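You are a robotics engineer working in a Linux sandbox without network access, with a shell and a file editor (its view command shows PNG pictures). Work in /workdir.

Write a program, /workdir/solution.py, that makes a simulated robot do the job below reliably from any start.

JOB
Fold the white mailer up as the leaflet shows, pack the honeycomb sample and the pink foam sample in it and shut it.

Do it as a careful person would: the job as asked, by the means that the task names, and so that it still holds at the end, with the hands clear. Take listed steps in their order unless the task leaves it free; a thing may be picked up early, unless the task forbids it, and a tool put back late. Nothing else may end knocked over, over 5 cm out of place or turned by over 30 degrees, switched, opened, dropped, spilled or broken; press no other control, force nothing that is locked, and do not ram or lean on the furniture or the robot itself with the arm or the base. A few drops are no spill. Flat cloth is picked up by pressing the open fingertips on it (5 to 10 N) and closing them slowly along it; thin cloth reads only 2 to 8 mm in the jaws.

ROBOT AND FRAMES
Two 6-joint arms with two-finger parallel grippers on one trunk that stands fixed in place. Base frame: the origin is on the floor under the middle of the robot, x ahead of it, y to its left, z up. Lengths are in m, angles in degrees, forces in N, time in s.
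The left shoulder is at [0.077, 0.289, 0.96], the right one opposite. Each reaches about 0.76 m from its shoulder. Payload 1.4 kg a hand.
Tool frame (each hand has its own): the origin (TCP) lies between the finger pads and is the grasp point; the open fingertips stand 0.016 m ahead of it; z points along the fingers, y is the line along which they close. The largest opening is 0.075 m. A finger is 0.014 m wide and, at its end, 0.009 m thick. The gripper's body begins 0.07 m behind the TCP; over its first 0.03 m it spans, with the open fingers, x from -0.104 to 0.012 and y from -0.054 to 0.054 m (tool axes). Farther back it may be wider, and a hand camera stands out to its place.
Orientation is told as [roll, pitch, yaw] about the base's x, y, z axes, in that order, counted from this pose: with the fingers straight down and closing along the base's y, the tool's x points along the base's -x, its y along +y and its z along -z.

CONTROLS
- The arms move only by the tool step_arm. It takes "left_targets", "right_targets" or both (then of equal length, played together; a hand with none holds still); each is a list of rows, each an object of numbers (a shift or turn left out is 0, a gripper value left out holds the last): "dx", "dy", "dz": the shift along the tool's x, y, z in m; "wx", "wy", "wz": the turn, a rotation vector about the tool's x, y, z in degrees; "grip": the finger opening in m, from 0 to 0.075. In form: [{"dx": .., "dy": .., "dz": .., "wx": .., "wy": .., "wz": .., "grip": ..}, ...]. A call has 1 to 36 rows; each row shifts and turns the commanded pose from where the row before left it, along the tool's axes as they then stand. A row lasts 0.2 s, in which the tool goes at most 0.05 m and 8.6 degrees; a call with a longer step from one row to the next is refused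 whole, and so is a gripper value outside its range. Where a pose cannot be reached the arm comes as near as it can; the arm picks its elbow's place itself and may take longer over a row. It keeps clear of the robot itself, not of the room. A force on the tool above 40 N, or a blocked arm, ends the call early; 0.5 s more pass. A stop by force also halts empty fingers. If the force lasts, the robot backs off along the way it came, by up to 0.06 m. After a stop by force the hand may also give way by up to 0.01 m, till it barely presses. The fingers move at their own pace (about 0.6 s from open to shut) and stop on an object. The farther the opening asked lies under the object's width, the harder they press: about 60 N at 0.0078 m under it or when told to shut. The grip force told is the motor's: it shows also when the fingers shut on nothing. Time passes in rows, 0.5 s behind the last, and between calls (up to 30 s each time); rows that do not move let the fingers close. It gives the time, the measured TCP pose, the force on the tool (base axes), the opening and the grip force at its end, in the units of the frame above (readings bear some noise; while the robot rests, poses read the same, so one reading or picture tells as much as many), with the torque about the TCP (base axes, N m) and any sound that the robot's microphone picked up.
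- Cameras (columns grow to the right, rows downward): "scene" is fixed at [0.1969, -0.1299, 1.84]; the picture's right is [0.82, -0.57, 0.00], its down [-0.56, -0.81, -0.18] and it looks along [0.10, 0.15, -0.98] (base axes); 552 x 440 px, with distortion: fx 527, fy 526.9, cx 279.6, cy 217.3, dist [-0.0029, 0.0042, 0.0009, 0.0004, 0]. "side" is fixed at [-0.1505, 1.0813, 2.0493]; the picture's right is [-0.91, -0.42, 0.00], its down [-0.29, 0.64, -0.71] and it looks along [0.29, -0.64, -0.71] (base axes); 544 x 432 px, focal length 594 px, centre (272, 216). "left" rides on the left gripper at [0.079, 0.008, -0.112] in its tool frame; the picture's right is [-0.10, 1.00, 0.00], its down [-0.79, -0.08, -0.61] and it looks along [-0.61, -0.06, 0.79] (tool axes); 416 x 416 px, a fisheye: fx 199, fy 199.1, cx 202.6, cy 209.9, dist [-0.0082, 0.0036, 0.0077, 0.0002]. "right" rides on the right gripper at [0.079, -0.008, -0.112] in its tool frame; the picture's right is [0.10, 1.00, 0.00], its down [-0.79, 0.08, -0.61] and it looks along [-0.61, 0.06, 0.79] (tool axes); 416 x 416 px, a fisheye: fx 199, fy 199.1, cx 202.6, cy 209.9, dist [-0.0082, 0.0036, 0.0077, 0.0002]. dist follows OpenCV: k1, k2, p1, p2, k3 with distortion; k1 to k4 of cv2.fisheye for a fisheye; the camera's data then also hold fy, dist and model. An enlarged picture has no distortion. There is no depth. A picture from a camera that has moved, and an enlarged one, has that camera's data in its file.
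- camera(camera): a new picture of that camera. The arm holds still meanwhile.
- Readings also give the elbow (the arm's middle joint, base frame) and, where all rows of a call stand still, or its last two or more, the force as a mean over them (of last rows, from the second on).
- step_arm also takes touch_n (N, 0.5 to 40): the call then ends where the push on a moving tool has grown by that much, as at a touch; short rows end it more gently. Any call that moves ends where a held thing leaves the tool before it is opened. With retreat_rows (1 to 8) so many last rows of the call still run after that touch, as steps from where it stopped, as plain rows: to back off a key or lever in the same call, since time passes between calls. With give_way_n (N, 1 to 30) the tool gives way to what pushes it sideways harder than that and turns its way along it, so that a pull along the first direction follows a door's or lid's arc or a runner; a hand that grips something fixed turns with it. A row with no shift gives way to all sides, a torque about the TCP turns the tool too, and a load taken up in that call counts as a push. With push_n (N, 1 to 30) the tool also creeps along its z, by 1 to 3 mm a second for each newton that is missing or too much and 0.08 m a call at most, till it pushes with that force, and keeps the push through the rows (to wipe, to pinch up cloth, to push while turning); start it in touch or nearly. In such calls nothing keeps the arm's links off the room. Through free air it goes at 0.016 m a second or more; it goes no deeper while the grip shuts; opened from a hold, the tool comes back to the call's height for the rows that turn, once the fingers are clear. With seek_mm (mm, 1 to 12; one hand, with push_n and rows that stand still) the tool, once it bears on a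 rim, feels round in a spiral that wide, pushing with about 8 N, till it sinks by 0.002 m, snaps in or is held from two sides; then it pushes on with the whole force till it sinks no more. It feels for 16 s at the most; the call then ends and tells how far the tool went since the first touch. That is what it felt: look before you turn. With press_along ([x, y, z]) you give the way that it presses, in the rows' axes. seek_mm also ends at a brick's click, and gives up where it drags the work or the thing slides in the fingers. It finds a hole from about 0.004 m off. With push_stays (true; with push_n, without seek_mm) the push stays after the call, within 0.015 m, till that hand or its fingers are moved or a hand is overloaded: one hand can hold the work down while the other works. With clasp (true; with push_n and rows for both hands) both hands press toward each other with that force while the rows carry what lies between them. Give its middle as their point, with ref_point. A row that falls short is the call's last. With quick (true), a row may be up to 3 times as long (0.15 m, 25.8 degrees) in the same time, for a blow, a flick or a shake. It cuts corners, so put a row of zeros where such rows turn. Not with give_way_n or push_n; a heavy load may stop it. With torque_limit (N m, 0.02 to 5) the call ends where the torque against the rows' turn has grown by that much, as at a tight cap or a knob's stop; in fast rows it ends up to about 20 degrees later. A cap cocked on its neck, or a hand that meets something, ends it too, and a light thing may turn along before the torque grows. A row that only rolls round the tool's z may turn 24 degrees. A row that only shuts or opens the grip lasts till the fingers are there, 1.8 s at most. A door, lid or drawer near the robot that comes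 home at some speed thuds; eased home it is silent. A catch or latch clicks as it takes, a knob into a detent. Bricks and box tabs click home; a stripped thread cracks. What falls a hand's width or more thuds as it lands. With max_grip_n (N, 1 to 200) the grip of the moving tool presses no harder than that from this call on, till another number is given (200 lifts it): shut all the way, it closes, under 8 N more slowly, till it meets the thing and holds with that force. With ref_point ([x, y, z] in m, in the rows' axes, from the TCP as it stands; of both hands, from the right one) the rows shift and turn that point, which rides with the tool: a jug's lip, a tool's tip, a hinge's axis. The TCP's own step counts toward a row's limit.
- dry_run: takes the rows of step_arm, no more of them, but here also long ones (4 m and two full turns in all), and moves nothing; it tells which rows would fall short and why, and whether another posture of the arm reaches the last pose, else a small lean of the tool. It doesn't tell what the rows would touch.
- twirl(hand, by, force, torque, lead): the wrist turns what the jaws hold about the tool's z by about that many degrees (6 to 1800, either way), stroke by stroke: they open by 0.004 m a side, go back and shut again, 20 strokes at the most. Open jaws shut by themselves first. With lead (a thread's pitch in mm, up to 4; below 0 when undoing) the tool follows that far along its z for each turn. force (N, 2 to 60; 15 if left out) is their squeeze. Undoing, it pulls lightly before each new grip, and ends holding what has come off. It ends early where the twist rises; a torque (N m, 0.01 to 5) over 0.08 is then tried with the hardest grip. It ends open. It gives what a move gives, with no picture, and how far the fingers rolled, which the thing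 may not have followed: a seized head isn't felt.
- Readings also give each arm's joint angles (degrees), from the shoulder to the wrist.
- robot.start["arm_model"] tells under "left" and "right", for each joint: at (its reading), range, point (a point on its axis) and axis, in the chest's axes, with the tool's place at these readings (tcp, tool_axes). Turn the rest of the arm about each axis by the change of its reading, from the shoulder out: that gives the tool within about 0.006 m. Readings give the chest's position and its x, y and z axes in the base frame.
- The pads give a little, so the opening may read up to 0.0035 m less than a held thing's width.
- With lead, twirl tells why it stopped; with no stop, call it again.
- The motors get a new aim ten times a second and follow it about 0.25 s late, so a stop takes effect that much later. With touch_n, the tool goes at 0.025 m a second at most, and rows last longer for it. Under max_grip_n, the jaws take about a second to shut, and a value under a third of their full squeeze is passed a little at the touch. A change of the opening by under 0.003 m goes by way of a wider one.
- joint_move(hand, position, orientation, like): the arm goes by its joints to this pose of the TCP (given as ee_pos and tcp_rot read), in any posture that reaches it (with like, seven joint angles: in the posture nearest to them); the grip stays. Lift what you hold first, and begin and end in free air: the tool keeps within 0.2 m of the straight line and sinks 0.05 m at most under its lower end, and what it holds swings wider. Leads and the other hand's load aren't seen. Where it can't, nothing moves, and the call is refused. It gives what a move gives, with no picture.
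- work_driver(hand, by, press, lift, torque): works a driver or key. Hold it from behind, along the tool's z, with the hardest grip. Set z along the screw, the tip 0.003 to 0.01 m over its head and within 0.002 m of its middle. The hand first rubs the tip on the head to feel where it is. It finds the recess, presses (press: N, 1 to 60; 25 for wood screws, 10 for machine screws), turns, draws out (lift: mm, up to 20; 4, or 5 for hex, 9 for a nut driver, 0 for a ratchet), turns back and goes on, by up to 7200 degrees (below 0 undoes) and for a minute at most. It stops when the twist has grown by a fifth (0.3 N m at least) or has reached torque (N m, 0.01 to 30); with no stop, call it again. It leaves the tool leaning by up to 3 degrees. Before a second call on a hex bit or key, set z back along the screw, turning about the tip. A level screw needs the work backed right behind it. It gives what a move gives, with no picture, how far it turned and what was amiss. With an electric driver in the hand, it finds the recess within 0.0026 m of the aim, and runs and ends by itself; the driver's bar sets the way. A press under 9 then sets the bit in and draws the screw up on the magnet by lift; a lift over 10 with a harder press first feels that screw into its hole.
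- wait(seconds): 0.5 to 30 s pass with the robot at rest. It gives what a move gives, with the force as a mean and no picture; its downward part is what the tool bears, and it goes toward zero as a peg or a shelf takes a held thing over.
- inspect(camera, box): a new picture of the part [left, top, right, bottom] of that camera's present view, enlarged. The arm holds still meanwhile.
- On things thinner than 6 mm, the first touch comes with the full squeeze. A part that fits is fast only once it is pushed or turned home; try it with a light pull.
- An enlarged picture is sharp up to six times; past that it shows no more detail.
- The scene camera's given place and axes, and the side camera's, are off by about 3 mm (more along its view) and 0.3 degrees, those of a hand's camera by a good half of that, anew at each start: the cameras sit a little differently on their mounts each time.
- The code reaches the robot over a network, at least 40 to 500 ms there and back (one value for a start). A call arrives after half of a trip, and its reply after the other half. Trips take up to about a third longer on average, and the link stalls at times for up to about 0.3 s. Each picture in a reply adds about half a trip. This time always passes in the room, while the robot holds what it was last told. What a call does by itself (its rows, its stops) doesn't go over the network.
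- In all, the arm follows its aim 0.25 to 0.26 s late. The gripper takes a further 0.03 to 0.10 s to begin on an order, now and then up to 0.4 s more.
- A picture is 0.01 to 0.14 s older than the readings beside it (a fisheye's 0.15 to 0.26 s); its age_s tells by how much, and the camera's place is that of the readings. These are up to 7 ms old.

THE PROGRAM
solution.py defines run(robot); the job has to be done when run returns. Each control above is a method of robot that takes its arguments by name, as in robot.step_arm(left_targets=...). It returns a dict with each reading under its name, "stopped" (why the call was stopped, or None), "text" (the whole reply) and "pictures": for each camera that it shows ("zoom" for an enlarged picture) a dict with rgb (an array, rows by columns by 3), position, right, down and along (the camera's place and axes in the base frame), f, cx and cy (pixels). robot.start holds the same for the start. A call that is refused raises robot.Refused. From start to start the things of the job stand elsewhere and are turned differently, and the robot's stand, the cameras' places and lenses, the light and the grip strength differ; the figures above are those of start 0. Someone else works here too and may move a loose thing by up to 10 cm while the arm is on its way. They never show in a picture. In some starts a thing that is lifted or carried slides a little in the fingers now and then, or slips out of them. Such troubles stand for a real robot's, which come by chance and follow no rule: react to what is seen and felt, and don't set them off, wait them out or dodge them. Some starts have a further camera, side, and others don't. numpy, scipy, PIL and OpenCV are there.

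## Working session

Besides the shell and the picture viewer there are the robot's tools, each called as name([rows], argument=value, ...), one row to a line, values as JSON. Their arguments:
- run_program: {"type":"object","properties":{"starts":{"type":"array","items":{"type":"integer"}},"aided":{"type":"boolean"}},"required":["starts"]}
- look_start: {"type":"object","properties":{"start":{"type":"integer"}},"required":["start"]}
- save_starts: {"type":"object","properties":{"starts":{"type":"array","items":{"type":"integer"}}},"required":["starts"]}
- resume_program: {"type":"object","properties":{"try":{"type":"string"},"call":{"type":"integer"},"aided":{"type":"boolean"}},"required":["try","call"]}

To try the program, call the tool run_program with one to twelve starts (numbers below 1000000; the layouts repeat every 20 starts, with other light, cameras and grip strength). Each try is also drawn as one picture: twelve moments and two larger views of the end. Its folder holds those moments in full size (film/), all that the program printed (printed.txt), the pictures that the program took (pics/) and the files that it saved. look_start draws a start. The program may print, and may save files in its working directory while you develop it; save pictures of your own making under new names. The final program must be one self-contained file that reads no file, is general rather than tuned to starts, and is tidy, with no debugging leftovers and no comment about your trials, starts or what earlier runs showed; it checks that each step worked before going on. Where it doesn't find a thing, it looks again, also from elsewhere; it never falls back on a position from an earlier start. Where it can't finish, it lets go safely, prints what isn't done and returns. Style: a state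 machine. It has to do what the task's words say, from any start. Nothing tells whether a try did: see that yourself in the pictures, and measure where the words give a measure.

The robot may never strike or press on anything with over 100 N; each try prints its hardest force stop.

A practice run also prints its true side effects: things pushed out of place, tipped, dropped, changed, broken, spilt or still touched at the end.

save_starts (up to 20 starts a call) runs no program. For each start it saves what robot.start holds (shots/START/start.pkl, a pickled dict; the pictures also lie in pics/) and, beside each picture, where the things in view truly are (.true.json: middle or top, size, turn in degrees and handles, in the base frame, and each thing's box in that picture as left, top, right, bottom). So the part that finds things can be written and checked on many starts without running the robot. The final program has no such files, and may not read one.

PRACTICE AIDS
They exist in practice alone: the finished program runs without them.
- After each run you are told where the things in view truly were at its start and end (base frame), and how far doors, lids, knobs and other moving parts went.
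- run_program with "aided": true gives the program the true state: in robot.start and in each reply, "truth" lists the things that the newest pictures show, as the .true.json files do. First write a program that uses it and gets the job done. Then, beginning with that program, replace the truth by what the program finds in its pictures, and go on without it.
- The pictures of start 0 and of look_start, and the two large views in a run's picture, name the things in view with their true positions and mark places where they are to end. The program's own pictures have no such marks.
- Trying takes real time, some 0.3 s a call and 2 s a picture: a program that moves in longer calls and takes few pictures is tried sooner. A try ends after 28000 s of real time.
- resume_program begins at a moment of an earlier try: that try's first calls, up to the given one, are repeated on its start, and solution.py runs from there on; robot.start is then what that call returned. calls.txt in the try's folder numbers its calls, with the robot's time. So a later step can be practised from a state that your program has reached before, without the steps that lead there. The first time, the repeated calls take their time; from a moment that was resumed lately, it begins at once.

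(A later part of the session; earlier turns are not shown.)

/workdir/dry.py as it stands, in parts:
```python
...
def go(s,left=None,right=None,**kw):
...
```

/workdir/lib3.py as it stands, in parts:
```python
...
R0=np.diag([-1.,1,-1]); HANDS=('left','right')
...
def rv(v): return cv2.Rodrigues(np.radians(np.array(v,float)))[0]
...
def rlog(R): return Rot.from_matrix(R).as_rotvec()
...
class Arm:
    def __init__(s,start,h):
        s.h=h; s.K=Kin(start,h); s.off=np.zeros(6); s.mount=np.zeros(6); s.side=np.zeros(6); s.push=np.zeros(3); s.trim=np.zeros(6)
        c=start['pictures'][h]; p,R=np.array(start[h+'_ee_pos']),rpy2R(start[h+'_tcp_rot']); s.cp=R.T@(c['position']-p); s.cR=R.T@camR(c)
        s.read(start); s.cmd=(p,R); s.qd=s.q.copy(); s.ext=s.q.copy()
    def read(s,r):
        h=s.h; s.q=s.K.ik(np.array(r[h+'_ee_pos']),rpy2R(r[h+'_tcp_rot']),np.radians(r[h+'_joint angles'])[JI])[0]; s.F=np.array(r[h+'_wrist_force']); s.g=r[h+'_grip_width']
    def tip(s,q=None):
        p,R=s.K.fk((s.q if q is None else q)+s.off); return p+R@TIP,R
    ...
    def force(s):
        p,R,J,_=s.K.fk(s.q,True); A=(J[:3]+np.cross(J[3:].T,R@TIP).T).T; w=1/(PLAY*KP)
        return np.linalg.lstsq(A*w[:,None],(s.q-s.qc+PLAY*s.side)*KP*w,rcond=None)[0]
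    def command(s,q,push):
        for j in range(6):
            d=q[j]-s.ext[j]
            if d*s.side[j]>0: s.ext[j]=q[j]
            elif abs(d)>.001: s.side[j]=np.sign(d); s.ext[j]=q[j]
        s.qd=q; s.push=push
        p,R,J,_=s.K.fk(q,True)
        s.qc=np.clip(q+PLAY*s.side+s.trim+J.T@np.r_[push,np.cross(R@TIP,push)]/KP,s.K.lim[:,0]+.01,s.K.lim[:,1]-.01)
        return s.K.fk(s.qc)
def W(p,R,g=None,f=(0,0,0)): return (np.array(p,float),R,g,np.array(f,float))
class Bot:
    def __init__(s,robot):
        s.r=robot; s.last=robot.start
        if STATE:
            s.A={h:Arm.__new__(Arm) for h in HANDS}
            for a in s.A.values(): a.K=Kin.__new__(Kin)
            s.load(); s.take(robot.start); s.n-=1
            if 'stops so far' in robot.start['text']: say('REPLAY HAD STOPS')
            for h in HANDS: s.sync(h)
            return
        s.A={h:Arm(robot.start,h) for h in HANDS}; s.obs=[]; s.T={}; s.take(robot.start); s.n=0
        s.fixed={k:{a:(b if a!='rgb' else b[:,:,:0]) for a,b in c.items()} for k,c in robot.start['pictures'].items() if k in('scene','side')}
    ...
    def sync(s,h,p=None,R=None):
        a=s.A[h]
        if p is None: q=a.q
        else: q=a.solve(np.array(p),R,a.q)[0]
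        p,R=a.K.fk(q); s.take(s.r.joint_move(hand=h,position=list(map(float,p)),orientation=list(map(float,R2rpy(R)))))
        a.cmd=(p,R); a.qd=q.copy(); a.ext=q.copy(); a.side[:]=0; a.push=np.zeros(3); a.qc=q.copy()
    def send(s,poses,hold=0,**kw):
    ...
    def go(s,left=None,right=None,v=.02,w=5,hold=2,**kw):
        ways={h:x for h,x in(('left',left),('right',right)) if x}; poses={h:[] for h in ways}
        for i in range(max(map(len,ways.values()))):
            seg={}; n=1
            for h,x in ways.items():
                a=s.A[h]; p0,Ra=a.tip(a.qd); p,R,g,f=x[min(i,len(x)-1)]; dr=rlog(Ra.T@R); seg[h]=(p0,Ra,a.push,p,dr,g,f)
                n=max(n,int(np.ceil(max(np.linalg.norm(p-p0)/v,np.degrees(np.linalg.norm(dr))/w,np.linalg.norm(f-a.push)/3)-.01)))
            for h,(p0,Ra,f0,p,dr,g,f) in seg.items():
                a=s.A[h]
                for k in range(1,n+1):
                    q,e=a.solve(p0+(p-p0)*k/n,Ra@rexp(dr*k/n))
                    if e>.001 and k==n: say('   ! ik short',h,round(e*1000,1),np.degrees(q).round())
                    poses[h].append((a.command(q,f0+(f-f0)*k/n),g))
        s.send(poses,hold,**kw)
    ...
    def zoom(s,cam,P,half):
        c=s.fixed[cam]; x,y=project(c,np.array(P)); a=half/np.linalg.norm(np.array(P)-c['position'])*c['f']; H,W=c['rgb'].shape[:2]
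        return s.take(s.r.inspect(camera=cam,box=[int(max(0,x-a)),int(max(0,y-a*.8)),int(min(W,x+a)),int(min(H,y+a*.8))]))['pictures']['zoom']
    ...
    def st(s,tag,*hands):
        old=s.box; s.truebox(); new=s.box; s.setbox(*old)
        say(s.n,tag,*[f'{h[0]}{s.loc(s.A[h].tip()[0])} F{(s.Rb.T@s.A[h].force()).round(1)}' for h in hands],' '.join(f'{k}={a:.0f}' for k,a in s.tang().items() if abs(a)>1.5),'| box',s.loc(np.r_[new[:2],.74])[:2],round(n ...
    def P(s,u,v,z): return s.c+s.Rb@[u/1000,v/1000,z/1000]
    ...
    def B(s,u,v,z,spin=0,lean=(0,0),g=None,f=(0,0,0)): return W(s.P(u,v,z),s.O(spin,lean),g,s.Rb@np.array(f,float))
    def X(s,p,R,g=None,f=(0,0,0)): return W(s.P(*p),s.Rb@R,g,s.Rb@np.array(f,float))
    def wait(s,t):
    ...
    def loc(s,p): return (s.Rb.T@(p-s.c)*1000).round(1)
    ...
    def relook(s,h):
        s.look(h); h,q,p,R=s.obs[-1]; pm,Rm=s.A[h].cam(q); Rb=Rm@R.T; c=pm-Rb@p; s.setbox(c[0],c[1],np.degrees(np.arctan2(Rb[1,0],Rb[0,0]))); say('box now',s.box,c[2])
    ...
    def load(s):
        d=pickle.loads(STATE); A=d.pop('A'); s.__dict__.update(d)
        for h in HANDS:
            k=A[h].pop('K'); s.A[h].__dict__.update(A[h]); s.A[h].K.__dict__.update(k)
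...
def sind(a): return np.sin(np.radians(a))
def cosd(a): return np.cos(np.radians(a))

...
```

```bash
cd /workdir && cat e.py mk.py dry.py geo.py opt.py
```

```text
I=np.interp
def press(b,h,w,f=14):
    p,R,g,_=w; b.go(**{h:[(p+[0,0,.05],R,g,_),(p+[0,0,.006],R,g,_)]},v=.03,w=8); b.go(**{h:[W(p,R,g,(0,0,-f))]},v=.008); b.st('hold',h)
def unpress(b,h,w,*more):
    p,R,g,_=w; b.go(**{h:[W(p+[0,0,.002],R,g),W(p+[0,0,.03],R,g),*more]},v=.03,w=8)
def steps(b,h,fn,T,ang,every=1,**kw):
    for i in range(0,len(T),every):
        b.ang=[ang(t) for t in T[i:i+every]]; b.go(**{h:[fn(t) for t in T[i:i+every]]},**kw); b.st(T[i:i+every][-1],h)
    b.ang=b.ang[-1]
def back(b):
    B=b.B; hold=B(-10,0,6,90,(-30,15),0); b.ang={}; press(b,'right',hold)
    A=lambda th:{'back':th,'lid':I(th,[0,12,100],[0,7,4])}
    def at(th,n=None,gap=0,dz=None):
        n=I(th,[0,3,20,50,80],[3.5,5,5,2,0]) if n is None else n; dz=I(th,[0,10,25,60],[0,1.8,1.8,.5]) if dz is None else dz
        p=on('lid',A(th),-97,202,-1.4)+[0,7+gap,-I(th,[15,60,90],[0,3,12])]; d=unit(p-[-10,40,0]); return B(*p,0,(0,I(th,[0,30,70],[3,8,0])),0,-n*d+[0,0,dz])
    b.go(left=[B(-99,216,60,0,(0,3),0)],w=8,v=.03); b.go(left=[B(-99,216,8,0,(0,3)),at(0,0,6,-2)],v=.008); b.st('down','left')
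    b.go(left=[at(0,3.5,0,-2)],v=.003); b.st('slide','left')
    steps(b,'left',at,[0,2,4,6,8,10,12,15,18,22,26,30,35,40,45,50,55,60,70,80,90,100],A,2,v=.008)
    b.ang={'back':50}; b.go(left=[at(t,0,10+(100-t)/4) for t in(90,80,70,60,50)]); b.st('rest','left')
    if LIVE and b.tang()['back']<20: return
    unpress(b,'right',hold,B(150,10,80,0,(-35,0))); b.truebox(); th0=b.tang()['back'] if LIVE else 49
    hold=B(148,15,6,0,(-35,0),0); press(b,'right',hold)
    A=lambda th:{'back':th,'lid':I(th,[th0,140],[0,6]),'tuck':I(th,[th0,140],[0,2])}
    def at(th,n=None,gap=0):
        n=I(th,[50,80],[1,0]) if n is None else n; p=on('tuck',A(th),30,I(th,[90,110],[264.5,250]),-1.4)+[0,I(th,[90,140],[7,4])+gap,I(th,[90,110,140],[-14,0,2])]
        return B(*p,0,(0,I(th,[50,90],[20,0])),0,-n*unit(p-[30,51,0]))
    w=at(th0,0,15); b.go(left=[B(-97,215,200),(w[0]+[0,0,.04],)+w[1:],w])
    steps(b,'left',at,[th0]+list(range(int(th0)+5,141,5))+[141],A,3)
    b.zoom('side',b.P(0,0,30),.25); b.wait(30); b.st('held','left')
    b.ang=[A(max(t,82)) for t in range(130,69,-10)]; b.go(left=[at(t,0) for t in range(130,69,-10)]); b.ang={'back':82}; b.go(left=[B(30,110,260),B(-120,0,260),B(-150,-60,150)],v=.04); unpress(b,'right',hold,B(170,-20,130,0,(-30,0))); b.st('rest'); b.truebox()
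def front(b):
    B=b.B; S={'back':82}; b.ang=S; hold=B(15,-14,6,90,(-38,3),0); b.go(right=[B(130,-20,130,90,(-36,0))],v=.03,w=8); press(b,'right',hold); u=-42
    A=lambda th:S|{'front':th}
    def at(th,n=None,gap=0,dz=None):
        n=I(th,[0,5,20,50,80],[3.5,7,7,3,0]) if n is None else n; dz=I(th,[0,10,25,50],[0,3.5,3.5,1]) if dz is None else dz
        return B(u,-51.5-59*cosd(th)-gap-I(th,[30,90],[5,7]),59*sind(th)-I(th,[40,90],[0,12]),-90,(0,I(th,[15,70],[0,22])),0,(0,n*cosd(th)+I(th,[50,90],[0,2]),-n*sind(th)+dz))
    b.go(left=[B(u-40,-125,80,-90,g=0),B(u,-125,40,-90)],w=8,v=.03); b.go(left=[B(u,-122,8,-90),at(0,0,6,-1.5)],v=.008); b.st('down','left')
    b.go(left=[at(0,3.5,0,-1.5)],v=.003); b.st('slide','left')
    steps(b,'left',at,[0,2,4,6,8,10,12,15,18,22,26,30,35,40,45,50,55,60,70,80,90,95],A,2,v=.004)
    b.ang=A(46); b.go(left=[B(u,-85,45,-90,(0,22)),B(u,-112,35,-90,(0,15))]); b.st('rest','left')
    if LIVE and b.tang()['front']<20: return
    unpress(b,'right',hold,B(150,10,90,90,(-36,0)),B(170,10,70,0,(-45,0))); b.truebox(); th0=b.tang()['front'] if LIVE else 46
    hold=B(148,15,7,0,(-45,0),0); press(b,'right',hold); u=45
    def at(th):
        p=on('front',A(th),u,-51.5-I(th,[45,90],[48,50]),-6.5); return B(*p,-90,(0,I(th,[45,90,140],[28,20,20])),0,frame('front',A(th))[0][:,2]*(th-th0)*.035)
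    b.go(left=[B(u,-115,30,-90,(0,22))]); steps(b,'left',at,list(range(int(th0),141,5))+[141],A,3)
    b.zoom('side',b.P(0,0,30),.25); b.wait(30); b.st('held','left')
    T=range(130,69,-10); b.ang=[A(max(t,82)) for t in T]; b.go(left=[at(t)[:3]+(np.zeros(3),) for t in T]); b.ang=A(82); b.go(left=[B(0,-100,110,-90),B(-150,-60,150)],v=.04,w=8); unpress(b,'right',hold,B(170,-20,130,0,(-30,0))); b.st('rest'); b.truebox()
def run(robot):
    b=Bot(robot)
    if LIVE: drag(b,np.array([.36,.17,-76]))
    else: b.setbox(.36,.17,-76)
    b.go(left=[b.B(-150,0,120,0,(20,0))],right=[b.B(150,0,120,0,(-20,0))],v=.04,w=8,hold=5); b.relook('left'); b.save('base'); back(b); b.save('back')
    if LIVE and b.tang()['back']<60: return
    front(b); b.save('front')
import sys,glob,pickle,os
lib=os.environ.get('LIB','lib3.py'); st='STATE=None\n'
if len(sys.argv)>2:
    run=sorted(glob.glob(f'runs/{sys.argv[1]}*'))[-1]; d=open(f'{run}/{sys.argv[2]}.ck','rb').read(); st=f'STATE={d!r}\n'; print('resume',run,'call',pickle.loads(d)['n'])
open('solution.py','w').write(st+open(lib).read()+open('e.py').read())
"""offline run of e.py: kinematics + clearances only.  usage: dry.py [RUN ckpt] ; b.ang = planned panel angles"""
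import sys,glob,pickle,os,geo,numpy as np
STATE=None
if len(sys.argv)>2: STATE=open(sorted(glob.glob(f'runs/{sys.argv[1]}*'))[-1]+f'/{sys.argv[2]}.ck','rb').read()
exec(open(os.environ.get('LIB','lib3.py')).read().replace("TXT=open('log.txt','w')","TXT=sys.stdout")); exec(open('e.py').read())
LIVE=False
class R_:
    start=pickle.load(open('shots/19/start.pkl','rb'))
_go=Bot.go; Bot.send=lambda s,*a,**k:None
for n in('settle','pic','zoom','show','angles','save','wait','look','st','truebox','relook','sync'): setattr(Bot,n,lambda s,*a,**k:None)
def go(s,left=None,right=None,**kw):
    ways={h:x for h,x in(('left',left),('right',right)) if x}; n=max(map(len,ways.values())); worst={}; bt=(999,); qs={h:[] for h in ways}
    for i in range(n):
        _go(s,**{h:[x[min(i,len(x)-1)]] for h,x in ways.items()},**kw); parts={}
        for h in HANDS:
            a=s.A[h]; w=ways[h][min(i,len(ways[h])-1)] if h in ways else None
            if w and w[2] is not None: a.g=w[2]
            parts[h]=geo.armpts(a.K,a.qd+a.off,a.g); a.q=a.qd.copy()
            if h in ways: qs[h].append(np.degrees(a.qd))
            A=s.ang[min(i,len(s.ang)-1)] if isinstance(getattr(s,'ang',{}),list) else getattr(s,'ang',{})
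            for (k,p),d in geo.clear(globals(),parts[h],s.c,s.Rb,A).items():
                k='f' if k in('f+','f-') else k
                if d<(-4 if k=='f' and p!='slab' else 10): key=f'{h[0]}.{k}/{p}'; worst[key]=min(worst.get(key,(99,)),(round(d),i))
        bt=min(bt,geo.between(parts['left'],parts['right'])+(i,))
    lim=any(np.abs(np.array(q)[:,3]).max()>82 or np.abs(np.array(q)[:,5]).max()>110 or np.abs(np.array(q)[:,4]-90).max()>82 or np.array(q)[:,2].min()<25 or np.array(q)[:,2].max()>170 for q in qs.values())
    if worst or lim or bt[0]<45 or os.environ.get('ALL'): print(sys._getframe(1).f_lineno,{h[0]:' '.join(f'{a:.0f}..{b:.0f}' for a,b in zip(np.min(q,0)[2:],np.max(q,0)[2:])) for h,q in qs.items()},' '.join(f'{k}={d}@{i}' for k,(d,i) in worst.items()),bt if bt[0]<60 else '')
Bot.go=go
run(R_())
import numpy as np, pickle
from scipy.spatial import cKDTree
def boxpts(x0,x1,y0,y1,z0,z1,s=8):
    g=[np.linspace(a,b,max(2,int((b-a)/s)+1)) for a,b in((x0,x1),(y0,y1),(z0,z1))]
    P=np.stack(np.meshgrid(*g),-1).reshape(-1,3); return P[((P==[x0,y0,z0])|(P==[x1,y1,z1])).any(1)]
def handpts(g):
    """mm, origin at fingertip, tool axes -> dict of parts"""
    F=[]
    for z in np.arange(0,-87,-4.3):
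        t=-z/86; x0=-7-53*t**1.25; x1=7+5*t; th=9+13*t
        for x in np.linspace(x0,x1,int((x1-x0)/5)+2): F+=[(x,g/2,z),(x,g/2+th,z),(x,g/2+th/2,z)]
    F=np.array(F); w=max(46,g/2+17)
    a=np.linspace(0,2*np.pi,16,endpoint=False)
    cyl=np.array([(-45+32*np.cos(t),32*np.sin(t),z) for t in a for z in range(-116,-190,-12)])
    return {'f+':F,'f-':F*[1,-1,1],'body':np.vstack([boxpts(-104 if g>30 else -96,12,-w,w,-116,-86),cyl]),'cam':np.vstack([np.array([79,0,-128])+22*sph(),boxpts(0,66,-6,6,-134,-122)])}
def sph(n=40):
    i=np.arange(n)+.5; z=1-2*i/n; a=i*2.39996; return np.c_[np.sqrt(1-z*z)*np.cos(a),np.sqrt(1-z*z)*np.sin(a),z]
S=sph()
def armpts(K,q,g):
    p,R,J,pts=K.fk(q,True); tip=p+R@[0,0,.016]; d={k:v/1000@R.T+tip for k,v in handpts(g*1000).items()}
    ax4=J[3:,3]; ax5=J[3:,4]
    cs=[(pts[3]+ax4*t,.035) for t in(-.02,.02)]+[(pts[4]-ax5*t,.035) for t in(0,.04)]+[((pts[3]+pts[4])/2,.035)]
    d['wrist']=np.vstack([c+r*S for c,r in cs]); d['fore']=np.vstack([pts[2]+(pts[3]-pts[2])*t+.04*S for t in np.linspace(0,.9,8)])
    return d
def polydist(P,poly):
    A=np.array(poly,float); B=np.roll(A,-1,0); E=B-A; D=P[:,None,:2]-A
    t=np.clip((D*E).sum(-1)/(E*E).sum(-1),0,1); d=np.linalg.norm(D-t[...,None]*E,axis=-1).min(1)
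    c=E[:,0]*D[...,1]-E[:,1]*D[...,0]; d[(c>=-20).all(1)|(c<=20).all(1)]=0
    return np.hypot(d,P[:,2])-1.4
def clear(G,parts,c,Rb,ang):
    out={}
    for k,P in parts.items():
        out[k,'table']=(P[:,2].min()-.74)*1000
        out[k,'slab']=np.maximum(P[:,0]-.169,P[:,2]-.845).min()*1000
        if k=='fore': continue
        Q=(P-c)@Rb*1000
        for n,(_,_,_,poly) in G['PANELS'].items():
            R,t=G['frame'](n,ang); L=(Q-t)@R; m=np.abs(L[:,2])<40
            if m.any(): out[k,n]=polydist(L[m],poly).min()
    return out
def between(A,B):
    best=(9,None,None)
    for kb,Pb in B.items():
        T=cKDTree(Pb)
        for ka,Pa in A.items(): best=min(best,(T.query(Pa,distance_upper_bound=.3)[0].min(),ka,kb))
    return round(best[0]*1000),best[1],best[2]
import geo,pickle,sys,numpy as np,itertools
STATE=None
exec(open('lib3.py').read().replace("TXT=open('log.txt','w')","TXT=sys.stdout"))
st=pickle.load(open('shots/19/start.pkl','rb')); KK={h:Kin(st,h) for h in HANDS}
def O(spin,lu,lv):
    """box frame. lean lu toward +u, lv toward +v (rotation vector), spin about vertical first (0 = default)"""
    return rv([lv,-lu,0])@rv([0,0,90+spin])@R0
HP={}
def hp(g):
    if g not in HP:
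        d=geo.handpts(g); HP[g]={'tip':np.vstack([d['f+'],d['f-']])[lambda_(d)],'f':np.vstack([d['f+'],d['f-']])[~lambda_(d)][::2],'body':d['body'][::2],'cam':d['cam']}
    return HP[g]
def lambda_(d): return np.vstack([d['f+'],d['f-']])[:,2]>-18
def clr(p,R,g,ang,skip=(),xmin=.32,fm=6):
    best=(99,''); F={n:frame(n,ang) for n in PANELS}
    for k,P in hp(g).items():
        Q=P@R.T+p; m=0 if k in('body','cam') else fm
        if k!='tip': best=min(best,(Q[:,2].min()+m,k+'/table'))
        best=min(best,(np.maximum(Q[:,1]+xmin*1000-169,Q[:,2]-105).min()+8,k+'/slab'))
        for n,(Rn,t) in F.items():
            if k in('tip','f') and n in skip: continue
            L=(Q-t)@Rn; s=np.abs(L[:,2])<25
            if s.any(): best=min(best,(geo.polydist(L[s],PANELS[n][3]).min()+m,k+'/'+n))
    return best
def ikm(h,box,p,R):
    """joint margin (deg) and q"""
    c=np.array([box[0],box[1],.74]); Rb=rv([0,0,box[2] if len(box)>2 else -90]); K=KK[h]; R=Rb@R; P=c+Rb@np.array(p)/1000-R@TIP; best=None
    for a in(0,80,-80):
        q,e=K.ik(P,R,np.radians([(0 if h=='left' else 40),35,95,45,90,a]),40)
        if e<1e-4: d=np.degrees(q); return min(np.degrees(np.minimum(q-K.lim[:,0],K.lim[:,1]-q))[3:].min(),d[2]-25,172-d[2]),d.round()
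    return -1,None
def search(h,poses,g,boxes,spins,lus,lvs,skip=(),top=6,jm=4,fm=6):
    """poses: list of (tip, angles)"""
    out=[]; xm=min(b[0] for b in boxes)
    for sp,lu,lv in itertools.product(spins,lus,lvs):
        R=O(sp,lu,lv); c=(99,'')
        for p,a in poses:
            c=min(c,clr(np.array(p,float),R,g,a,skip,xm,fm))
            if c[0]<1: break
        out.append((c,sp,lu,lv))
    out.sort(reverse=True); n=0
    for c,sp,lu,lv in out:
        m=min(ikm(h,b,p,O(sp,lu,lv))[0] for b in boxes for p in(poses[0][0],poses[-1][0]))
        if m>=jm:
            print('  ',(sp,lu,lv),'clear %.0f'%c[0],c[1],'joint margin %.0f'%m); n+=1
            if n>=top: break
        if c[0]<1: break
    if not n: print('   none')
```

View /workdir/start0/pics/000_side.png

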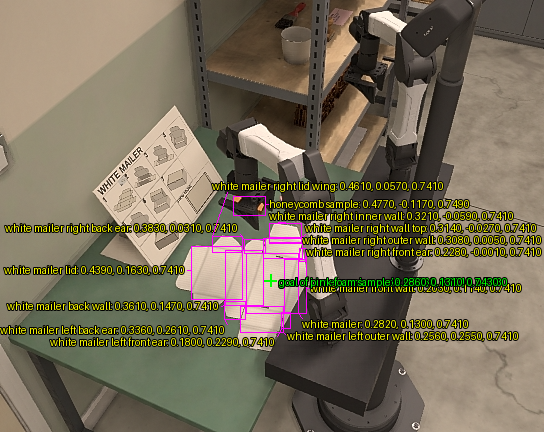

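```bash
cd /workdir && ls runs v pics | head -100; ls runs/024*; cat runs/024*/log.txt | tail -40; cat shots/19/pics/*scene*.true.json | head -c 3500
```

```text
pics:

runs:
002_start2
003_start2
004_start2
005_start19
005_start4
006_start19
007_start19
008_start19
009_start19
010_start19
011_start19
012_start19
013_start19
014_start19
015_start19
016_start19
017_start19
018_start19
019_start19
020_start19
021_start19
022_start19
023_start19
024_start19

v:
a.png
all.png
blank.png
left.png
scene.png
side.png
calls.txt
film
film.png
log.txt
pics
printed.txt
solution.py
look left 227 0.21 [-2.2 -1.4 -0.4]
box now [  0.3737   0.1694 -90.805 ] 0.7396015283961221
41 hold r[33.4 31.1  0.3] F[-0.1 -0.3 13.9]  | box [1.2 0.7] 0.1 
-90 7
43 down l[ -34.2 -128.3   -0.2] F[-0.1 -0.5  3. ]  | box [1.2 0.8] 0.1 
44 slide l[ -34.9 -126.5    0.2] F[ 0.4 -4.9  6.2]  | box [1.2 0.8] 0.1 
45 0 l[ -32.7 -115.8    0. ] F[-0.1 -3.7  3.1]  | box [1.2 1.4] -0.1 
46 2 l[ -33.4 -113.8    3.2] F[-0.7 -4.6  0.9] front=2 | box [1.  1.8] -0.4 
47 4 l[ -33.9 -112.9    5. ] F[-0.9 -5.4 -0.1] front=4 | box [0.8 2.4] -0.7 
48 6 l[ -35.3 -111.1    6.5] F[-1.4 -6.1 -1.8] front=5 | box [0.4 3.5] -1.3 
49 8 l[ -35.8 -110.1    9.6] F[-1.6 -5.9 -2.2] front=7 | box [0.  3.8] -1.4 1
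50 10 l[ -36.7 -109.2   11.6] F[-2.  -5.5 -4.1] front=8 | box [-0.   4.5] -1.7 1
51 12 l[ -36.9 -108.7   12.9] F[-2.1 -5.3 -4.8] front=8 | box [-0.1  4.8] -2.0 1
52 14 l[ -37.3 -108.2   14.8] F[-2.2 -5.  -4.8] front=8 back=2 | box [0. 5.] -2.0 2
53 17 l[ -37.6 -107.6   16.8] F[-2.3 -4.7 -5.2] front=9 back=2 | box [-0.1  5.6] -2.2 2
54 20 l[ -38.1 -106.7   19.8] F[-2.4 -4.8 -4.3] front=10 back=3 | box [-0.4  5.8] -2.4 3
55 25 l[ -38.1 -106.5   23.6] F[-2.3 -4.  -4.1] front=10 back=4 | box [-0.6  6.2] -2.4 4
56 30 l[ -38.3 -105.4   27.5] F[-2.3 -3.4 -3.5] front=11 back=5 | box [-0.6  6.2] -2.4 5
57 40 l[-21.2 -76.3  43.9] F[ 0.4 -0.7  3.4]  | box [-0.6  5.9] -2.5 
58 off l[ -31.2 -115.7   38.5] F[-0.6  1.1 -0.5]  | box [-0.6  5.9] -2.5 
-90 9
60 down l[ -36.3 -125.8   -0.3] F[-0.9 -0.1  3.1]  | box [0. 0.] 0.0 
61 slide l[ -34.1 -117.2    0.1] F[-0.4 -3.5  4.3]  | box [-0.  0.] -0.0 
62 0 l[ -34.2 -117.1    0.2] F[-0.5 -3.5  1.8]  | box [-0.  0.] -0.0 
63 2 l[ -34.3 -116.1    2.4] F[-0.6 -5.2  1.1]  | box [-0.  0.] -0.0 
64 4 l[ -35.2 -113.7    4. ] F[-1.3 -6.4 -2.1] front=3 | box [-0.3  1. ] -0.6 
65 6 l[ -38.3 -108.7    7.5] F[-2.  -7.4 -0.6] front=6 | box [-0.8  4.2] -2.1 
66 8 l[ -39.1 -107.7    9.4] F[-2.2 -7.1 -1.3] front=7 | box [-1.3  5. ] -2.4 
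67 10 l[ -39.9 -106.8   11.9] F[-2.6 -6.8 -2.8] front=8 | box [-1.4  5.5] -2.7 1
68 12 l[ -40.1 -106.3   12.7] F[-2.8 -6.4 -3.4] front=8 | box [-1.6  6.1] -2.9 1
69 14 l[ -40.8 -105.2   15. ] F[-3.  -6.4 -3.3] front=9 back=2 | box [-1.6  6.6] -3.2 2
70 17 l[ -41.3 -104.4   17.4] F[-3.4 -5.9 -4.7] front=9 back=2 | box [-1.8  7.2] -3.4 2
71 20 l[ -41.2 -104.2   19.9] F[-3.3 -5.8 -4.2] front=10 back=3 | box [-1.8  7.2] -3.4 3
72 25 l[ -41.5 -103.9   24. ] F[-3.2 -4.9 -3.5] front=11 back=4 | box [-1.8  7.2] -3.4 4
73 30 l[ -41.4 -103.6   27.1] F[-3.2 -3.8 -3.5] front=11 back=5 | box [-1.8  7.3] -3.3 5
   ! 74 ['stopped in row 3 (right hand): the force on the tool passed its limit at 40 N (the readings are from after the stop); the commanded pose is now the measured one'] stopped in row 3 (right hand): the force on the tool passed its limit at 40 N (the readings are from after the stop); the commanded pose is now the measured one
{"time_s": 0.0, "things": [{"name": "white mailer", "centre": [0.319, 0.122, 0.741], "size": [0.196, 0.103, 0.003], "yaw": -91.0, "tilt": 0, "foot_top_z": [0.74, 0.743], "box": [206, 188, 285, 290]}, {"name": "honeycomb sample", "centre": [0.42, -0.144, 0.749], "size": [0.1, 0.054, 0.018], "yaw": 72.0, "tilt": 0, "foot_top_z": [0.74, 0.758], "box": [326, 319, 360, 378]}, {"name": "white mailer inside", "top": [0.323, 0.122, 0.743], "size": [0.152, 0.076], "yaw": -91.0}, {"name": "pink foam sample", "centre": [0.605, -0.082, 0.748], "size": [0.1, 0.054, 0.017], "yaw": 38.0, "tilt": 0, "foot_top_z": [0.74, 0.757], "box": [399, 257, 446, 313]}, {"name": "white mailer front wall", "centre": [0.238, 0.123, 0.741], "moves": "turns", "axis": [0.01, 1.0, 0.0], "pivot": [0.268, 0.122, 0.741], "now": -0.0, "shut_open": [90.0, 0.0], "box": [178, 203, 232, 298]},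 {"name": "white mailer back wall", "centre": [0.4, 0.121, 0.741], "moves": "turns", "axis": [-0.01, -1.0, 0.0], "pivot": [0.371, 0.121, 0.741], "now": -0.0, "shut_open": [90.0, 0.0], "box": [256, 181, 314, 273]}, {"name": "white mailer left outer wall", "centre": [0.32, 0.25, 0.741], "moves": "turns", "axis": [1.0, -0.01, 0.0], "pivot": [0.32, 0.22, 0.741], "now": -0.0, "shut_open": [90.0, 0.0], "box": [198, 170, 255, 202]}, {"name": "white mailer left front ear", "centre": [0.241, 0.24, 0.741], "handles": [[0.245, 0.257, 0.741]], "moves": "turns", "axis": [1.0, -0.01, 0.0], "pivot": [0.238, 0.218, 0.741], "now": -0.0, "shut_open": [90.0, 0.0], "box": [177, 185, 205, 211]}, {"name": "white mailer right outer wall", "centre": [0.318, -0.006, 0.741], "moves": "turns", "axis": [-1.0, 0.01, 0.0], "pivot": [0.318, 0.024, 0.741], "now": -0.0, "shut_open": [90.0, 0.0], "box": [233, 274, 296, 321]}, {"name": "white mailer left back ear", "centre": [0.4, 0.238, 0.741], "handles": [[0.396, 0.255, 0.741]], "moves": "turns", "axis": [1.0, -0.01, 0.0], "pivot": [0.402, 0.216, 0.741], "now": 0.0, "shut_open": [90.0, 0.0], "box": [254, 172, 282, 189]}, {"name": "white mailer right front ear", "centre": [0.238, 0.005, 0.741], "handles": [[0.242, -0.012, 0.741]], "moves": "turns", "axis": [-1.0, 0.01, 0.0], "pivot": [0.236, 0.028, 0.741], "now": -0.0, "shut_open": [90.0, 0.0], "box": [203, 289, 237, 319]}, {"name": "white mailer left wall top", "centre": [0.321, 0.283, 0.741], "moves": "turns", "axis": [1.0, -0.01, 0.0], "pivot": [0.321, 0.279, 0.741], "now": -0.0, "shut_open": [90.0, 0.0], "box": [199, 162, 245, 176]}, {"name": "white mailer right back ear", "centre": [0.397, 0.004, 0.741], "handles": [[0.393, -0.013, 0.741]], "moves": "turns", "axis": [-1.0, 0.01, 0.0], "pivot": [0.4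, 0.026, 0.741], "now": 0.0, "shut_open": [90.0, 0.0], "box": [286, 264, 316, 294]}, {"name": "white mailer right wall top", "centre": [0.317, -0.039, 0.741], "moves": "turns", "axis": [-1.0, 0.01, 0.0], "pivot": [0.317, -0.035, 0.741], "now": -0.0, "shut_open": [90.0, 0.0], "box": [244, 303, 295, 322]}, {"name": "white mailer lid", "centre": [0.48, 0.12, 0.741], "moves": "turns", "axis": [-0.01, -1.0, 0.0], "pivot": [0.43, 0.121, 0.741], "now": -0.0, "shut_open": [90.0, 0.0], "box": [285, 171, 362, 260]}, {"name": "white mailer left inner wall", "centre": [0.321, 0.315, 0.741], "handles": [[0.321, 0.336, 0.741]], "moves": "turns", "axis": [1.0, -0.01, 0.0], "pivot": [0.321, 0.286, 0.741], "now": -0.0, "shut_open": [90.0, 0.0], "box": [194, 145, 244, 174]}]}
```

View /workdir/runs/024_start19/film.png

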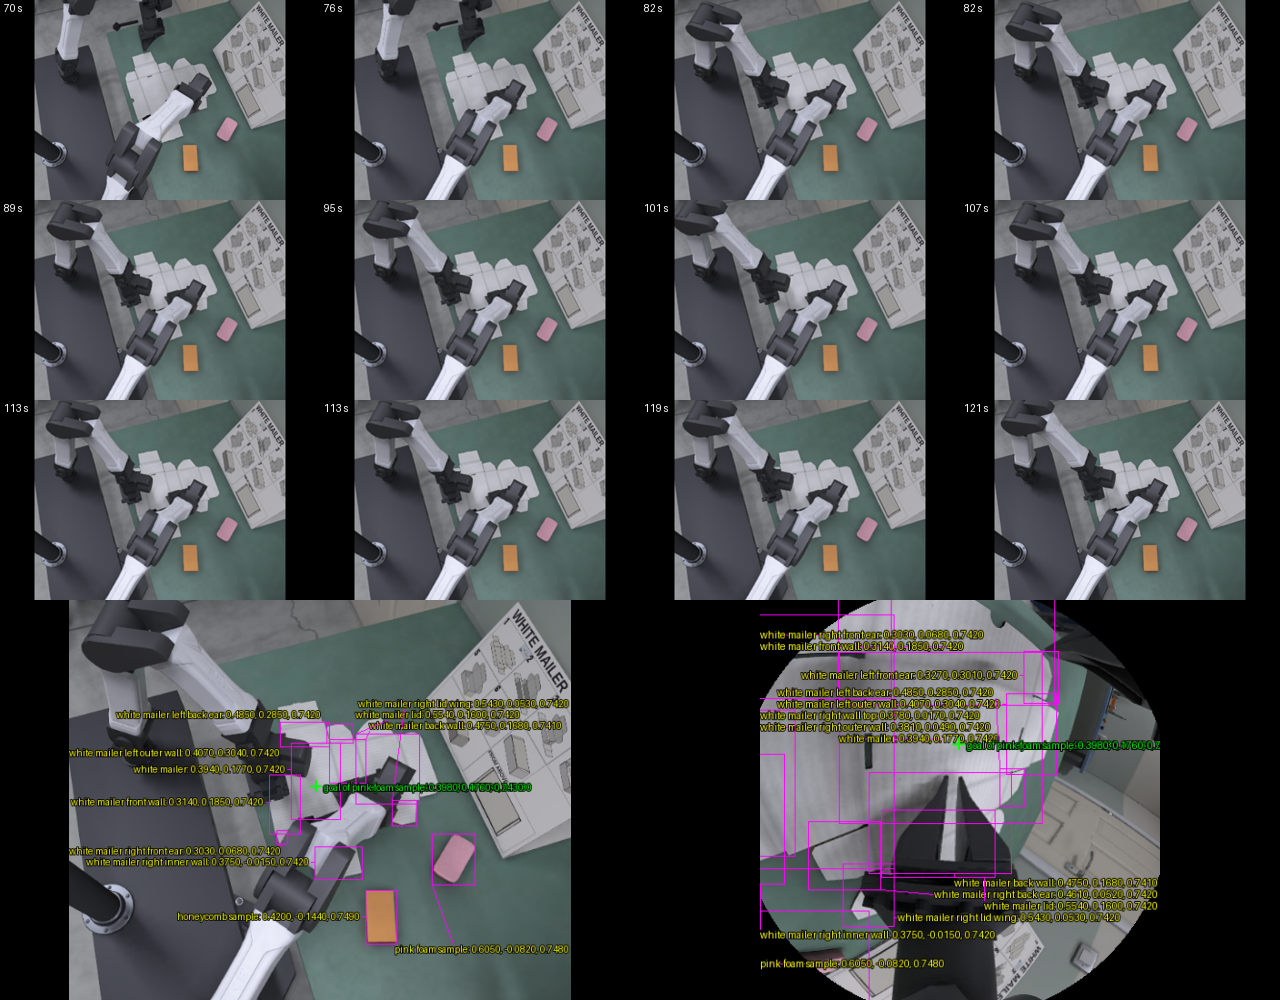

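```bash
cd /workdir && ls runs/002*/pics runs/003*/pics runs/004*/pics | head -80; cat runs/024*/printed.txt | head -30; python3 -c "
import pickle
s=pickle.load(open('shots/19/start.pkl','rb'))
print(s.keys()); print(s['text'][:1500]); print(s['arm_model']['left'])"
```

```text
runs/002_start2/pics:
000_left.json
000_left.png
000_right.json
000_right.png
000_scene.json
000_scene.png
000_side.json
000_side.png
001_zoom.json
001_zoom.png
002_zoom.json
002_zoom.png
003_zoom.json
003_zoom.png
004_zoom.json
004_zoom.png
005_zoom.json
005_zoom.png
006_zoom.json
006_zoom.png

runs/003_start2/pics:
000_left.json
000_left.png
000_right.json
000_right.png
000_scene.json
000_scene.png
000_side.json
000_side.png
001_zoom.json
001_zoom.png
002_zoom.json
002_zoom.png
003_zoom.json
003_zoom.png
004_zoom.json
004_zoom.png
005_zoom.json
005_zoom.png
006_zoom.json
006_zoom.png
007_zoom.json
007_zoom.png
008_zoom.json
008_zoom.png
009_zoom.json
009_zoom.png
010_zoom.json
010_zoom.png
011_zoom.json
011_zoom.png
012_zoom.json
012_zoom.png
014_scene.json
014_scene.png

runs/004_start2/pics:
000_left.json
000_left.png
000_right.json
000_right.png
000_scene.json
000_scene.png
000_side.json
000_side.png
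008_zoom.json
008_zoom.png
009_zoom.json
009_zoom.png
010_left.json
010_left.png
014_zoom.json
014_zoom.png
015_zoom.json
015_zoom.png
016_left.json
016_left.png
019_zoom.json
Traceback (most recent call last):
  File "solution.py", line 319, in run
    n=np.interp(th,[0,6,20,50],[3.5,N,N,3]); b.go(left=[at(th,n,0,np.interp(th,[0,10,25,50],[0,3.5,3.5,1]))]); st(th)
                                             ~~~~^^^^^^^^^^^^^^^^^^^^^^^^^^^^^^^^^^^^^^^^^^^^^^^^^^^^^^^^^^^^
  File "solution.py", line 184, in go
    s.send(poses,hold,**kw)
    ~~~~~~^^^^^^^^^^^^^^^^^
  File "solution.py", line 170, in send
    if r['stopped'] or 'out of reach' in r['text']: raise RuntimeError('stopped')
                                                    ^^^^^^^^^^^^^^^^^^^^^^^^^^^^^
RuntimeError: stopped
dict_keys(['stopped', 'text', 'time', 'left_ee_pos', 'left_tcp_rot', 'left_wrist_force', 'left_moment', 'left_grip_width', 'left_gripper_force', 'left_joint angles', 'left_elbow', 'right_ee_pos', 'right_tcp_rot', 'right_wrist_force', 'right_moment', 'right_grip_width', 'right_gripper_force', 'right_joint angles', 'right_elbow', 'chest position', 'chest axes', 'pictures', 'arm_model'])
time: 0.0
left_ee_pos: [0.3068, 0.1308, 0.9969]
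left_tcp_rot: [-0.6, 0.2, -0.3]
left_wrist_force: [0.4, 0.3, 0.2]
left_moment: [0.01, 0.01, 0.01]
left_grip_width: 0.075
left_gripper_force: 0.0
left_joint angles: [30.0, 14.3, 0.0, 84.7, 81.0, 89.4, 29.6]
left_elbow: [0.133, 0.2575, 1.2149]
right_ee_pos: [0.2733, -0.4465, 1.0114]
right_tcp_rot: [-0.2, 0.4, -0.7]
right_wrist_force: [0.0, -0.4, 0.1]
right_moment: [0.01, 0.0, 0.02]
right_grip_width: 0.0751
right_gripper_force: 0.1
right_joint angles: [-29.6, 5.8, 0.0, 91.5, 83.0, 90.4, -28.9]
right_elbow: [0.1023, -0.3209, 1.2235]
chest position: [0.0001, 0.0002, 0.9601]
chest axes: [[1.0, 0.0004, 0.0], [-0.0004, 1.0, 0.0], [0.0, 0.0, 1.0]]
{'at': [29.96, 14.28, 0.0, 84.65, 81.0, 89.39, 29.63], 'range': [[-148.0, 173.0], [-88.0, 118.0], [0.0, 0.0], [2.0, 175.0], [-88.0, 88.0], [2.0, 178.0], [-118.0, 118.0]], 'point': [[0.06, 0.3, -0.0409], [0.0773, 0.29, 0.0], [0.0773, 0.29, 0.0], [0.1337, 0.2575, 0.2558], [0.3515, 0.1319, 0.2771], [0.3858, 0.1122, 0.2031], [0.3514, 0.1316, 0.1678]], 'axis': [[0.0, 0.0, -1.0], [0.4994, 0.8664, 0.0], [0.0, 0.0, 0.0], [0.4994, 0.8664, 0.0], [0.4994, 0.8664, 0.0], [0.8664, -0.4994, 0.0011], [0.0044, 0.0098, 0.9999]], 'slides': [False, False, False, False, False, False, False], 'tcp': [0.3069, 0.1305, 0.037], 'tool_axes': [[-1.0, 0.0058, 0.0043], [0.0058, 0.9999, -0.0098], [-0.0044, -0.0098, -0.9999]]}
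```

```bash
cd /workdir && cp e.py e_walls.py && python3 - <<'E'
s=open('lib3.py').read()
s=s.replace("s.push=np.zeros(3); s.trim","s.push=np.zeros(6); s.trim").replace("a.push=np.zeros(3); a.qc","a.push=np.zeros(6); a.qc")
s=s.replace("J.T@np.r_[push,np.cross(R@TIP,push)]/KP","J.T@np.r_[push[:3],np.cross(R@TIP,push[:3])+push[3:]]/KP")
s=s.replace("def W(p,R,g=None,f=(0,0,0)): return (np.array(p,float),R,g,np.array(f,float))","def W(p,R,g=None,f=(0,0,0)): return (np.array(p,float),R,g,np.r_[f,0,0,0][:6].astype(float))")
s=s.replace("def X(s,p,R,g=None,f=(0,0,0)): return W(s.P(*p),s.Rb@R,g,s.Rb@np.array(f,float))","def X(s,p,R,g=None,f=(0,0,0),m=(0,0,0)): return W(s.P(*p),s.Rb@R,None if g is None else g/1000,np.r_[s.Rb@np.array(f,float),s.Rb@np.array(m,float)])")
s=s.replace("np.linalg.norm(f-a.push)/3","np.linalg.norm((f-a.push)[:3])/3")
s=s.replace("f'{h[0]}{s.loc(s.A[h].tip()[0])} F{(s.Rb.T@s.A[h].force()).round(1)}'","f'{h[0]}{s.loc(s.A[h].tip()[0])} r{np.degrees(s.Rb.T@rlog(s.A[h].tip()[1]@s.A[h].tip(s.A[h].qd)[1].T)).round().astype(int)} F{(s.Rb.T@s.A[h].force()).round(1)} g{s.A[h].g*1000:.1f}/{s.last[h+\"_gripper_force\"]:.0f}'")
s=s.replace("a.push=np.zeros(3)","a.push=np.zeros(6)")
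s+='''
def O(spin=0,lu=0,lv=0): return rv([lv,-lu,0])@rv([0,0,90+spin])@R0
UP=np.array([0,0,1.])
'''
open('lib4.py','w').write(s)
for f in('mk.py','dry.py'): t=open(f).read().replace("'lib3.py'","'lib4.py'"); open(f,'w').write(t)
E
cat > e.py <<'E'
I=np.interp
def pry(b,h,name,o,e,R,L,d,N=8,P=12,M=.12,top=60):
    o=np.array(o,float); e=np.array(e,float); ax=np.cross(e,UP); a=d+9
    def at(psi,g,z=0,P=0,M=0,cmd=None,side=0):
        T=rv(ax*psi); piv=o-a*e+UP*(2.8+z); c=piv+T@e*(g/2+9); f=-P*UP
        return b.X(c,T@R,g if cmd is None else cmd,f+side*e,np.cross((piv-c)/1000,f)+M*ax)
    b.ang={}; b.go(**{h:[at(-2,75,50),at(-2,75,8)]},v=.03,w=8); b.go(**{h:[at(-2,75,0,P,-.25)]},v=.004,hold=3); b.st('down',h)
    b.go(**{h:[at(-2,L+d,0,P,-.2,L+d-14)]},hold=6,max_grip_n=N); b.st('squeezed',h)
    for th in(0,4,8,12,18,25,35,45,55,65,72):
        p=np.array([a+L*cosd(th),L*sind(th)-1.4]); psi=np.degrees(np.arctan2(p[1],p[0])); g=np.linalg.norm(p)-9
        if psi>top: break
        b.ang={name:th}; b.go(**{h:[at(psi,g,0,P,M*min(1,th/10),L+d-24)]},w=2); b.st(th,h); last=psi
    b.zoom('side',b.P(*o),.15)
    b.go(**{h:[at(last,75,0,P)]},hold=3); b.st('open',h); b.ang={name:25}; b.go(**{h:[at(last,75,4),at(last,75,60),at(0,75,100)]},w=8); b.st('rest',h)
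def run(robot):
    b=Bot(robot)
    b.go(left=[b.B(-150,0,120,0,(20,0))],right=[b.B(200,0,150,0,(-20,0))],v=.04,w=8,hold=5); b.relook('left')
    pry(b,'left','innerL',(-160,22,0),(-1,0,0),O(0),62,6)
E
python3 dry.py 020 base | grep -v '|' | cut -c1-200 | head -20; python3 mk.py 020 base
```

```text
resume runs/020_start19 call 36Traceback (most recent call last):
  File "/workdir/dry.py", line 28, in <module>
    run(R_())
    ~~~^^^^^^
  File "<string>", line 17, in run
  File "/workdir/dry.py", line 14, in go
    _go(s,**{h:[x[min(i,len(x)-1)]] for h,x in ways.items()},**kw); parts={}
    ~~~^^^^^^^^^^^^^^^^^^^^^^^^^^^^^^^^^^^^^^^^^^^^^^^^^^^^^^^^^^^
  File "<string>", line 176, in go
ValueError: operands could not be broadcast together with shapes (6,) (3,) 
```

```bash
cd /workdir && sed -i "s/s.load(); s.take(robot.start); s.n-=1/s.load(); s.take(robot.start); s.n-=1\n            for a in s.A.values(): a.push=np.zeros(6)/" lib4.py && python3 dry.py 020 base | grep -v '|' | cut -c1-200 | head -20; python3 mk.py 020 base
```

```text
resume runs/020_start19 call 36
```

resume_program(try="020_start19", call=36, aided=true)

```text
start 19: the program ran to its end; ended at 106 s after 21 calls; force stops 0; side effects: none; picture: runs/025_start19/film.png
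truly, at the start (base frame, m): white mailer middle [0.319, 0.122, 0.741], turned -91.0 degrees; honeycomb sample middle [0.42, -0.144, 0.749], turned 72.0 degrees; white mailer inside top [0.323, 0.122, 0.743], turned -91.0 degrees; pink foam sample middle [0.605, -0.082, 0.748], turned 38.0 degrees; white mailer front wall middle [0.238, 0.123, 0.741], turned to -0.0 degrees (shut 90.0, open 0.0); white mailer back wall middle [0.4, 0.121, 0.741], turned to -0.0 degrees (shut 90.0, open 0.0); white mailer left outer wall middle [0.32, 0.25, 0.741], turned to -0.0 degrees (shut 90.0, open 0.0); white mailer left front ear middle [0.241, 0.24, 0.741], turned to -0.0 degrees (shut 90.0, open 0.0); white mailer right outer wall middle [0.318, -0.006, 0.741], turned to -0.0 degrees (shut 90.0, open 0.0); white mailer left back ear middle [0.4, 0.238, 0.741], turned to 0.0 degrees (shut 90.0, open 0.0); white mailer right front ear middle [0.238, 0.005, 0.741], turned to -0.0 degrees (shut 90.0, open 0.0); white mailer left wall top middle [0.321, 0.283, 0.741], turned to -0.0 degrees (shut 90.0, open 0.0); white mailer right back ear middle [0.397, 0.004, 0.741], turned to 0.0 degrees (shut 90.0, open 0.0); white mailer right wall top middle [0.317, -0.039, 0.741], turned to -0.0 degrees (shut 90.0, open 0.0); white mailer lid middle [0.48, 0.12, 0.741], turned to -0.0 degrees (shut 90.0, open 0.0); white mailer left inner wall middle [0.321, 0.315, 0.741], turned to -0.0 degrees (shut 90.0, open 0.0)
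truly, at the end (base frame, m): white mailer middle [0.383, 0.169, 0.742], turned -90.0 degrees; honeycomb sample middle [0.42, -0.144, 0.749], turned 72.0 degrees; white mailer inside top [0.387, 0.169, 0.743], turned -90.0 degrees; pink foam sample middle [0.605, -0.082, 0.748], turned 38.0 degrees; white mailer left inner wall middle [0.381, 0.362, 0.742], turned to -0.1 degrees (shut 90.0, open 0.0); white mailer left wall top middle [0.382, 0.33, 0.742], turned to 0.8 degrees (shut 90.0, open 0.0); white mailer left outer wall middle [0.382, 0.297, 0.742], turned to -0.0 degrees (shut 90.0, open 0.0); white mailer left back ear middle [0.462, 0.287, 0.742], turned to 0.1 degrees (shut 90.0, open 0.0); white mailer right inner wall middle [0.385, -0.023, 0.742], turned to -0.0 degrees (shut 90.0, open 0.0); white mailer right wall top middle [0.384, 0.008, 0.742], turned to 0.6 degrees (shut 90.0, open 0.0); white mailer left front ear middle [0.302, 0.286, 0.742], turned to 0.0 degrees (shut 90.0, open 0.0); white mailer right outer wall middle [0.384, 0.041, 0.742], turned to 0.0 degrees (shut 90.0, open 0.0); white mailer right front ear middle [0.304, 0.051, 0.742], turned to 0.1 degrees (shut 90.0, open 0.0); white mailer left lid wing middle [0.543, 0.279, 0.742], turned to 0.0 degrees (shut 90.0, open 0.0); white mailer right back ear middle [0.463, 0.053, 0.742], turned to 0.1 degrees (shut 90.0, open 0.0); white mailer back wall middle [0.464, 0.17, 0.742], turned to 0.0 degrees (shut 90.0, open 0.0)
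truly, parts that move: white mailer front wall turns from 90 (shut) to 0 (open) degrees: -0 at the start, -0 to 0.1 on the way, 0.1 at the end; white mailer back wall turns from 90 (shut) to 0 (open) degrees: -0 at the start, -0 to -0 on the way, 0 at the end; white mailer left outer wall turns from 90 (shut) to 0 (open) degrees: -0 at the start, -0.1 to -0 on the way, -0 at the end; white mailer left front ear turns from 90 (shut) to 0 (open) degrees: -0 at the start, -0 to -0 on the way, 0 at the end; white mailer right outer wall turns from 90 (shut) to 0 (open) degrees: -0 at the start, -0 to -0 on the way, 0 at the end; white mailer left back ear turns from 90 (shut) to 0 (open) degrees: 0 at the start, 0 to 0.1 on the way, 0.1 at the end; white mailer right front ear turns from 90 (shut) to 0 (open) degrees: -0 at the start, -0 to 0.1 on the way, 0.1 at the end; white mailer left wall top turns from 90 (shut) to 0 (open) degrees: -0 at the start, -0 to 6.8 on the way, 0.8 at the end
```

```bash
cd /workdir && cat runs/025*/log.txt; cat sheet.py; python3 sheet.py 025 '*zoom.png' 1 800
```

```text
look left 225 0.18 [-1.6 -1.3 -0.4]
box now [  0.3725   0.169  -90.7974] 0.7395479970599086
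42 down l[-193.4   18.    -0.3] r[-1  1  0] F[ 0.8 -0.2 10.4] g74.9/0  | box [0.8 2. ] 0.1 
43 squeezed l[-191.4   18.6    0.4] r[0 1 0] F[ 0.6 -0.2 10.8] g64.9/8  | box [-1.2  2. ] 0.1 
44 0 l[-191.5   18.6    0.8] r[0 1 0] F[ 1.4 -0.3 10.2] g64.8/7  | box [-1.2  2. ] 0.1 
45 4 l[-191.2   18.8    3.1] r[-1  1  0] F[ 1.6 -0.3 10.3] g64.7/6 topL=3 innerL=3 | box [-1.2  2. ] 0.1 
46 8 l[-191.    18.7    5.4] r[0 1 0] F[ 1.5 -0.4  8.5] g64.6/6 topL=5 innerL=5 | box [-1.2  2. ] 0.1 
47 12 l[-191.8   18.5    8.1] r[0 1 0] F[ 1.1 -0.4  8. ] g61.6/5 topL=7 innerL=7 | box [-1.2  2. ] 0.1 
48 18 l[-190.6   18.2    9.9] r[0 2 0] F[ 0.7 -0.1  7.1] g45.6/0  | box [-0.5  2.2] 0.1 
49 25 l[-189.4   18.9   12.4] r[-1  2  0] F[ 0.8 -0.4  8.9] g44.3/0  | box [-1.1  2.3] 0.2 
50 35 l[-187.    18.7   15.6] r[-1  1  0] F[-0.8 -0.3  6.3] g44.2/0  | box [-1.   2.3] 0.2 
51 45 l[-183.7   18.4   19.4] r[-1  1  0] F[-1.6 -0.3  6.4] g44.1/0  | box [-1.   2.3] 0.2 
52 55 l[-180.4   18.5   22.6] r[0 1 1] F[-2.9 -0.2  6.3] g44.0/0  | box [-1.   2.3] 0.2 
53 65 l[-175.8   18.4   25.4] r[0 1 1] F[-3.5 -0.2  7. ] g43.9/0  | box [-0.5  2.5] 0.2 
54 72 l[-170.8   18.6   26.3] r[0 0 1] F[-3.5 -0.6  7.6] g43.9/0  | box [1.2 3.6] 0.4 
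56 open l[-176.9   19.5   39.6] r[0 2 0] F[-2.7  0.  10. ] g74.0/0  | box [1.5 3.7] 0.4 
57 rest l[-192.8   22.1  102.8] r[0 0 0] F[-0.1 -0.  -0. ] g74.9/0  | box [4.2 3.3] 0.3 
import sys,glob
from PIL import Image, ImageDraw
def sheet(fs,cols,w,out='v/a.png'):
    ims=[Image.open(f).convert('RGB') for f in fs]
    ims=[i.resize((w,int(i.height*w/i.width)),Image.LANCZOS) for i in ims]
    h=max(i.height for i in ims); W=Image.new('RGB',(w*cols,h*((len(ims)+cols-1)//cols)))
    for k,(i,f) in enumerate(zip(ims,fs)):
        ImageDraw.Draw(i).text((3,3),f.split('/')[-1][:-4],fill=(255,255,0)); W.paste(i,((k%cols)*w,(k//cols)*h))
    W.save(out)
if __name__=='__main__':
    run=sorted(glob.glob(f'runs/{sys.argv[1]}*'))[-1]; fs=sorted(glob.glob(run+'/'+sys.argv[2]))
    if len(sys.argv)>5: fs=eval('fs['+sys.argv[5]+']')
    sheet(fs,int(sys.argv[3]),int(sys.argv[4])); print(len(fs))Traceback (most recent call last):
  File "/workdir/sheet.py", line 13, in <module>
    sheet(fs,int(sys.argv[3]),int(sys.argv[4])); print(len(fs))
    ~~~~~^^^^^^^^^^^^^^^^^^^^^^^^^^^^^^^^^^^^^^
  File "/workdir/sheet.py", line 6, in sheet
    h=max(i.height for i in ims); W=Image.new('RGB',(w*cols,h*((len(ims)+cols-1)//cols)))
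ValueError: max() iterable argument is empty
```

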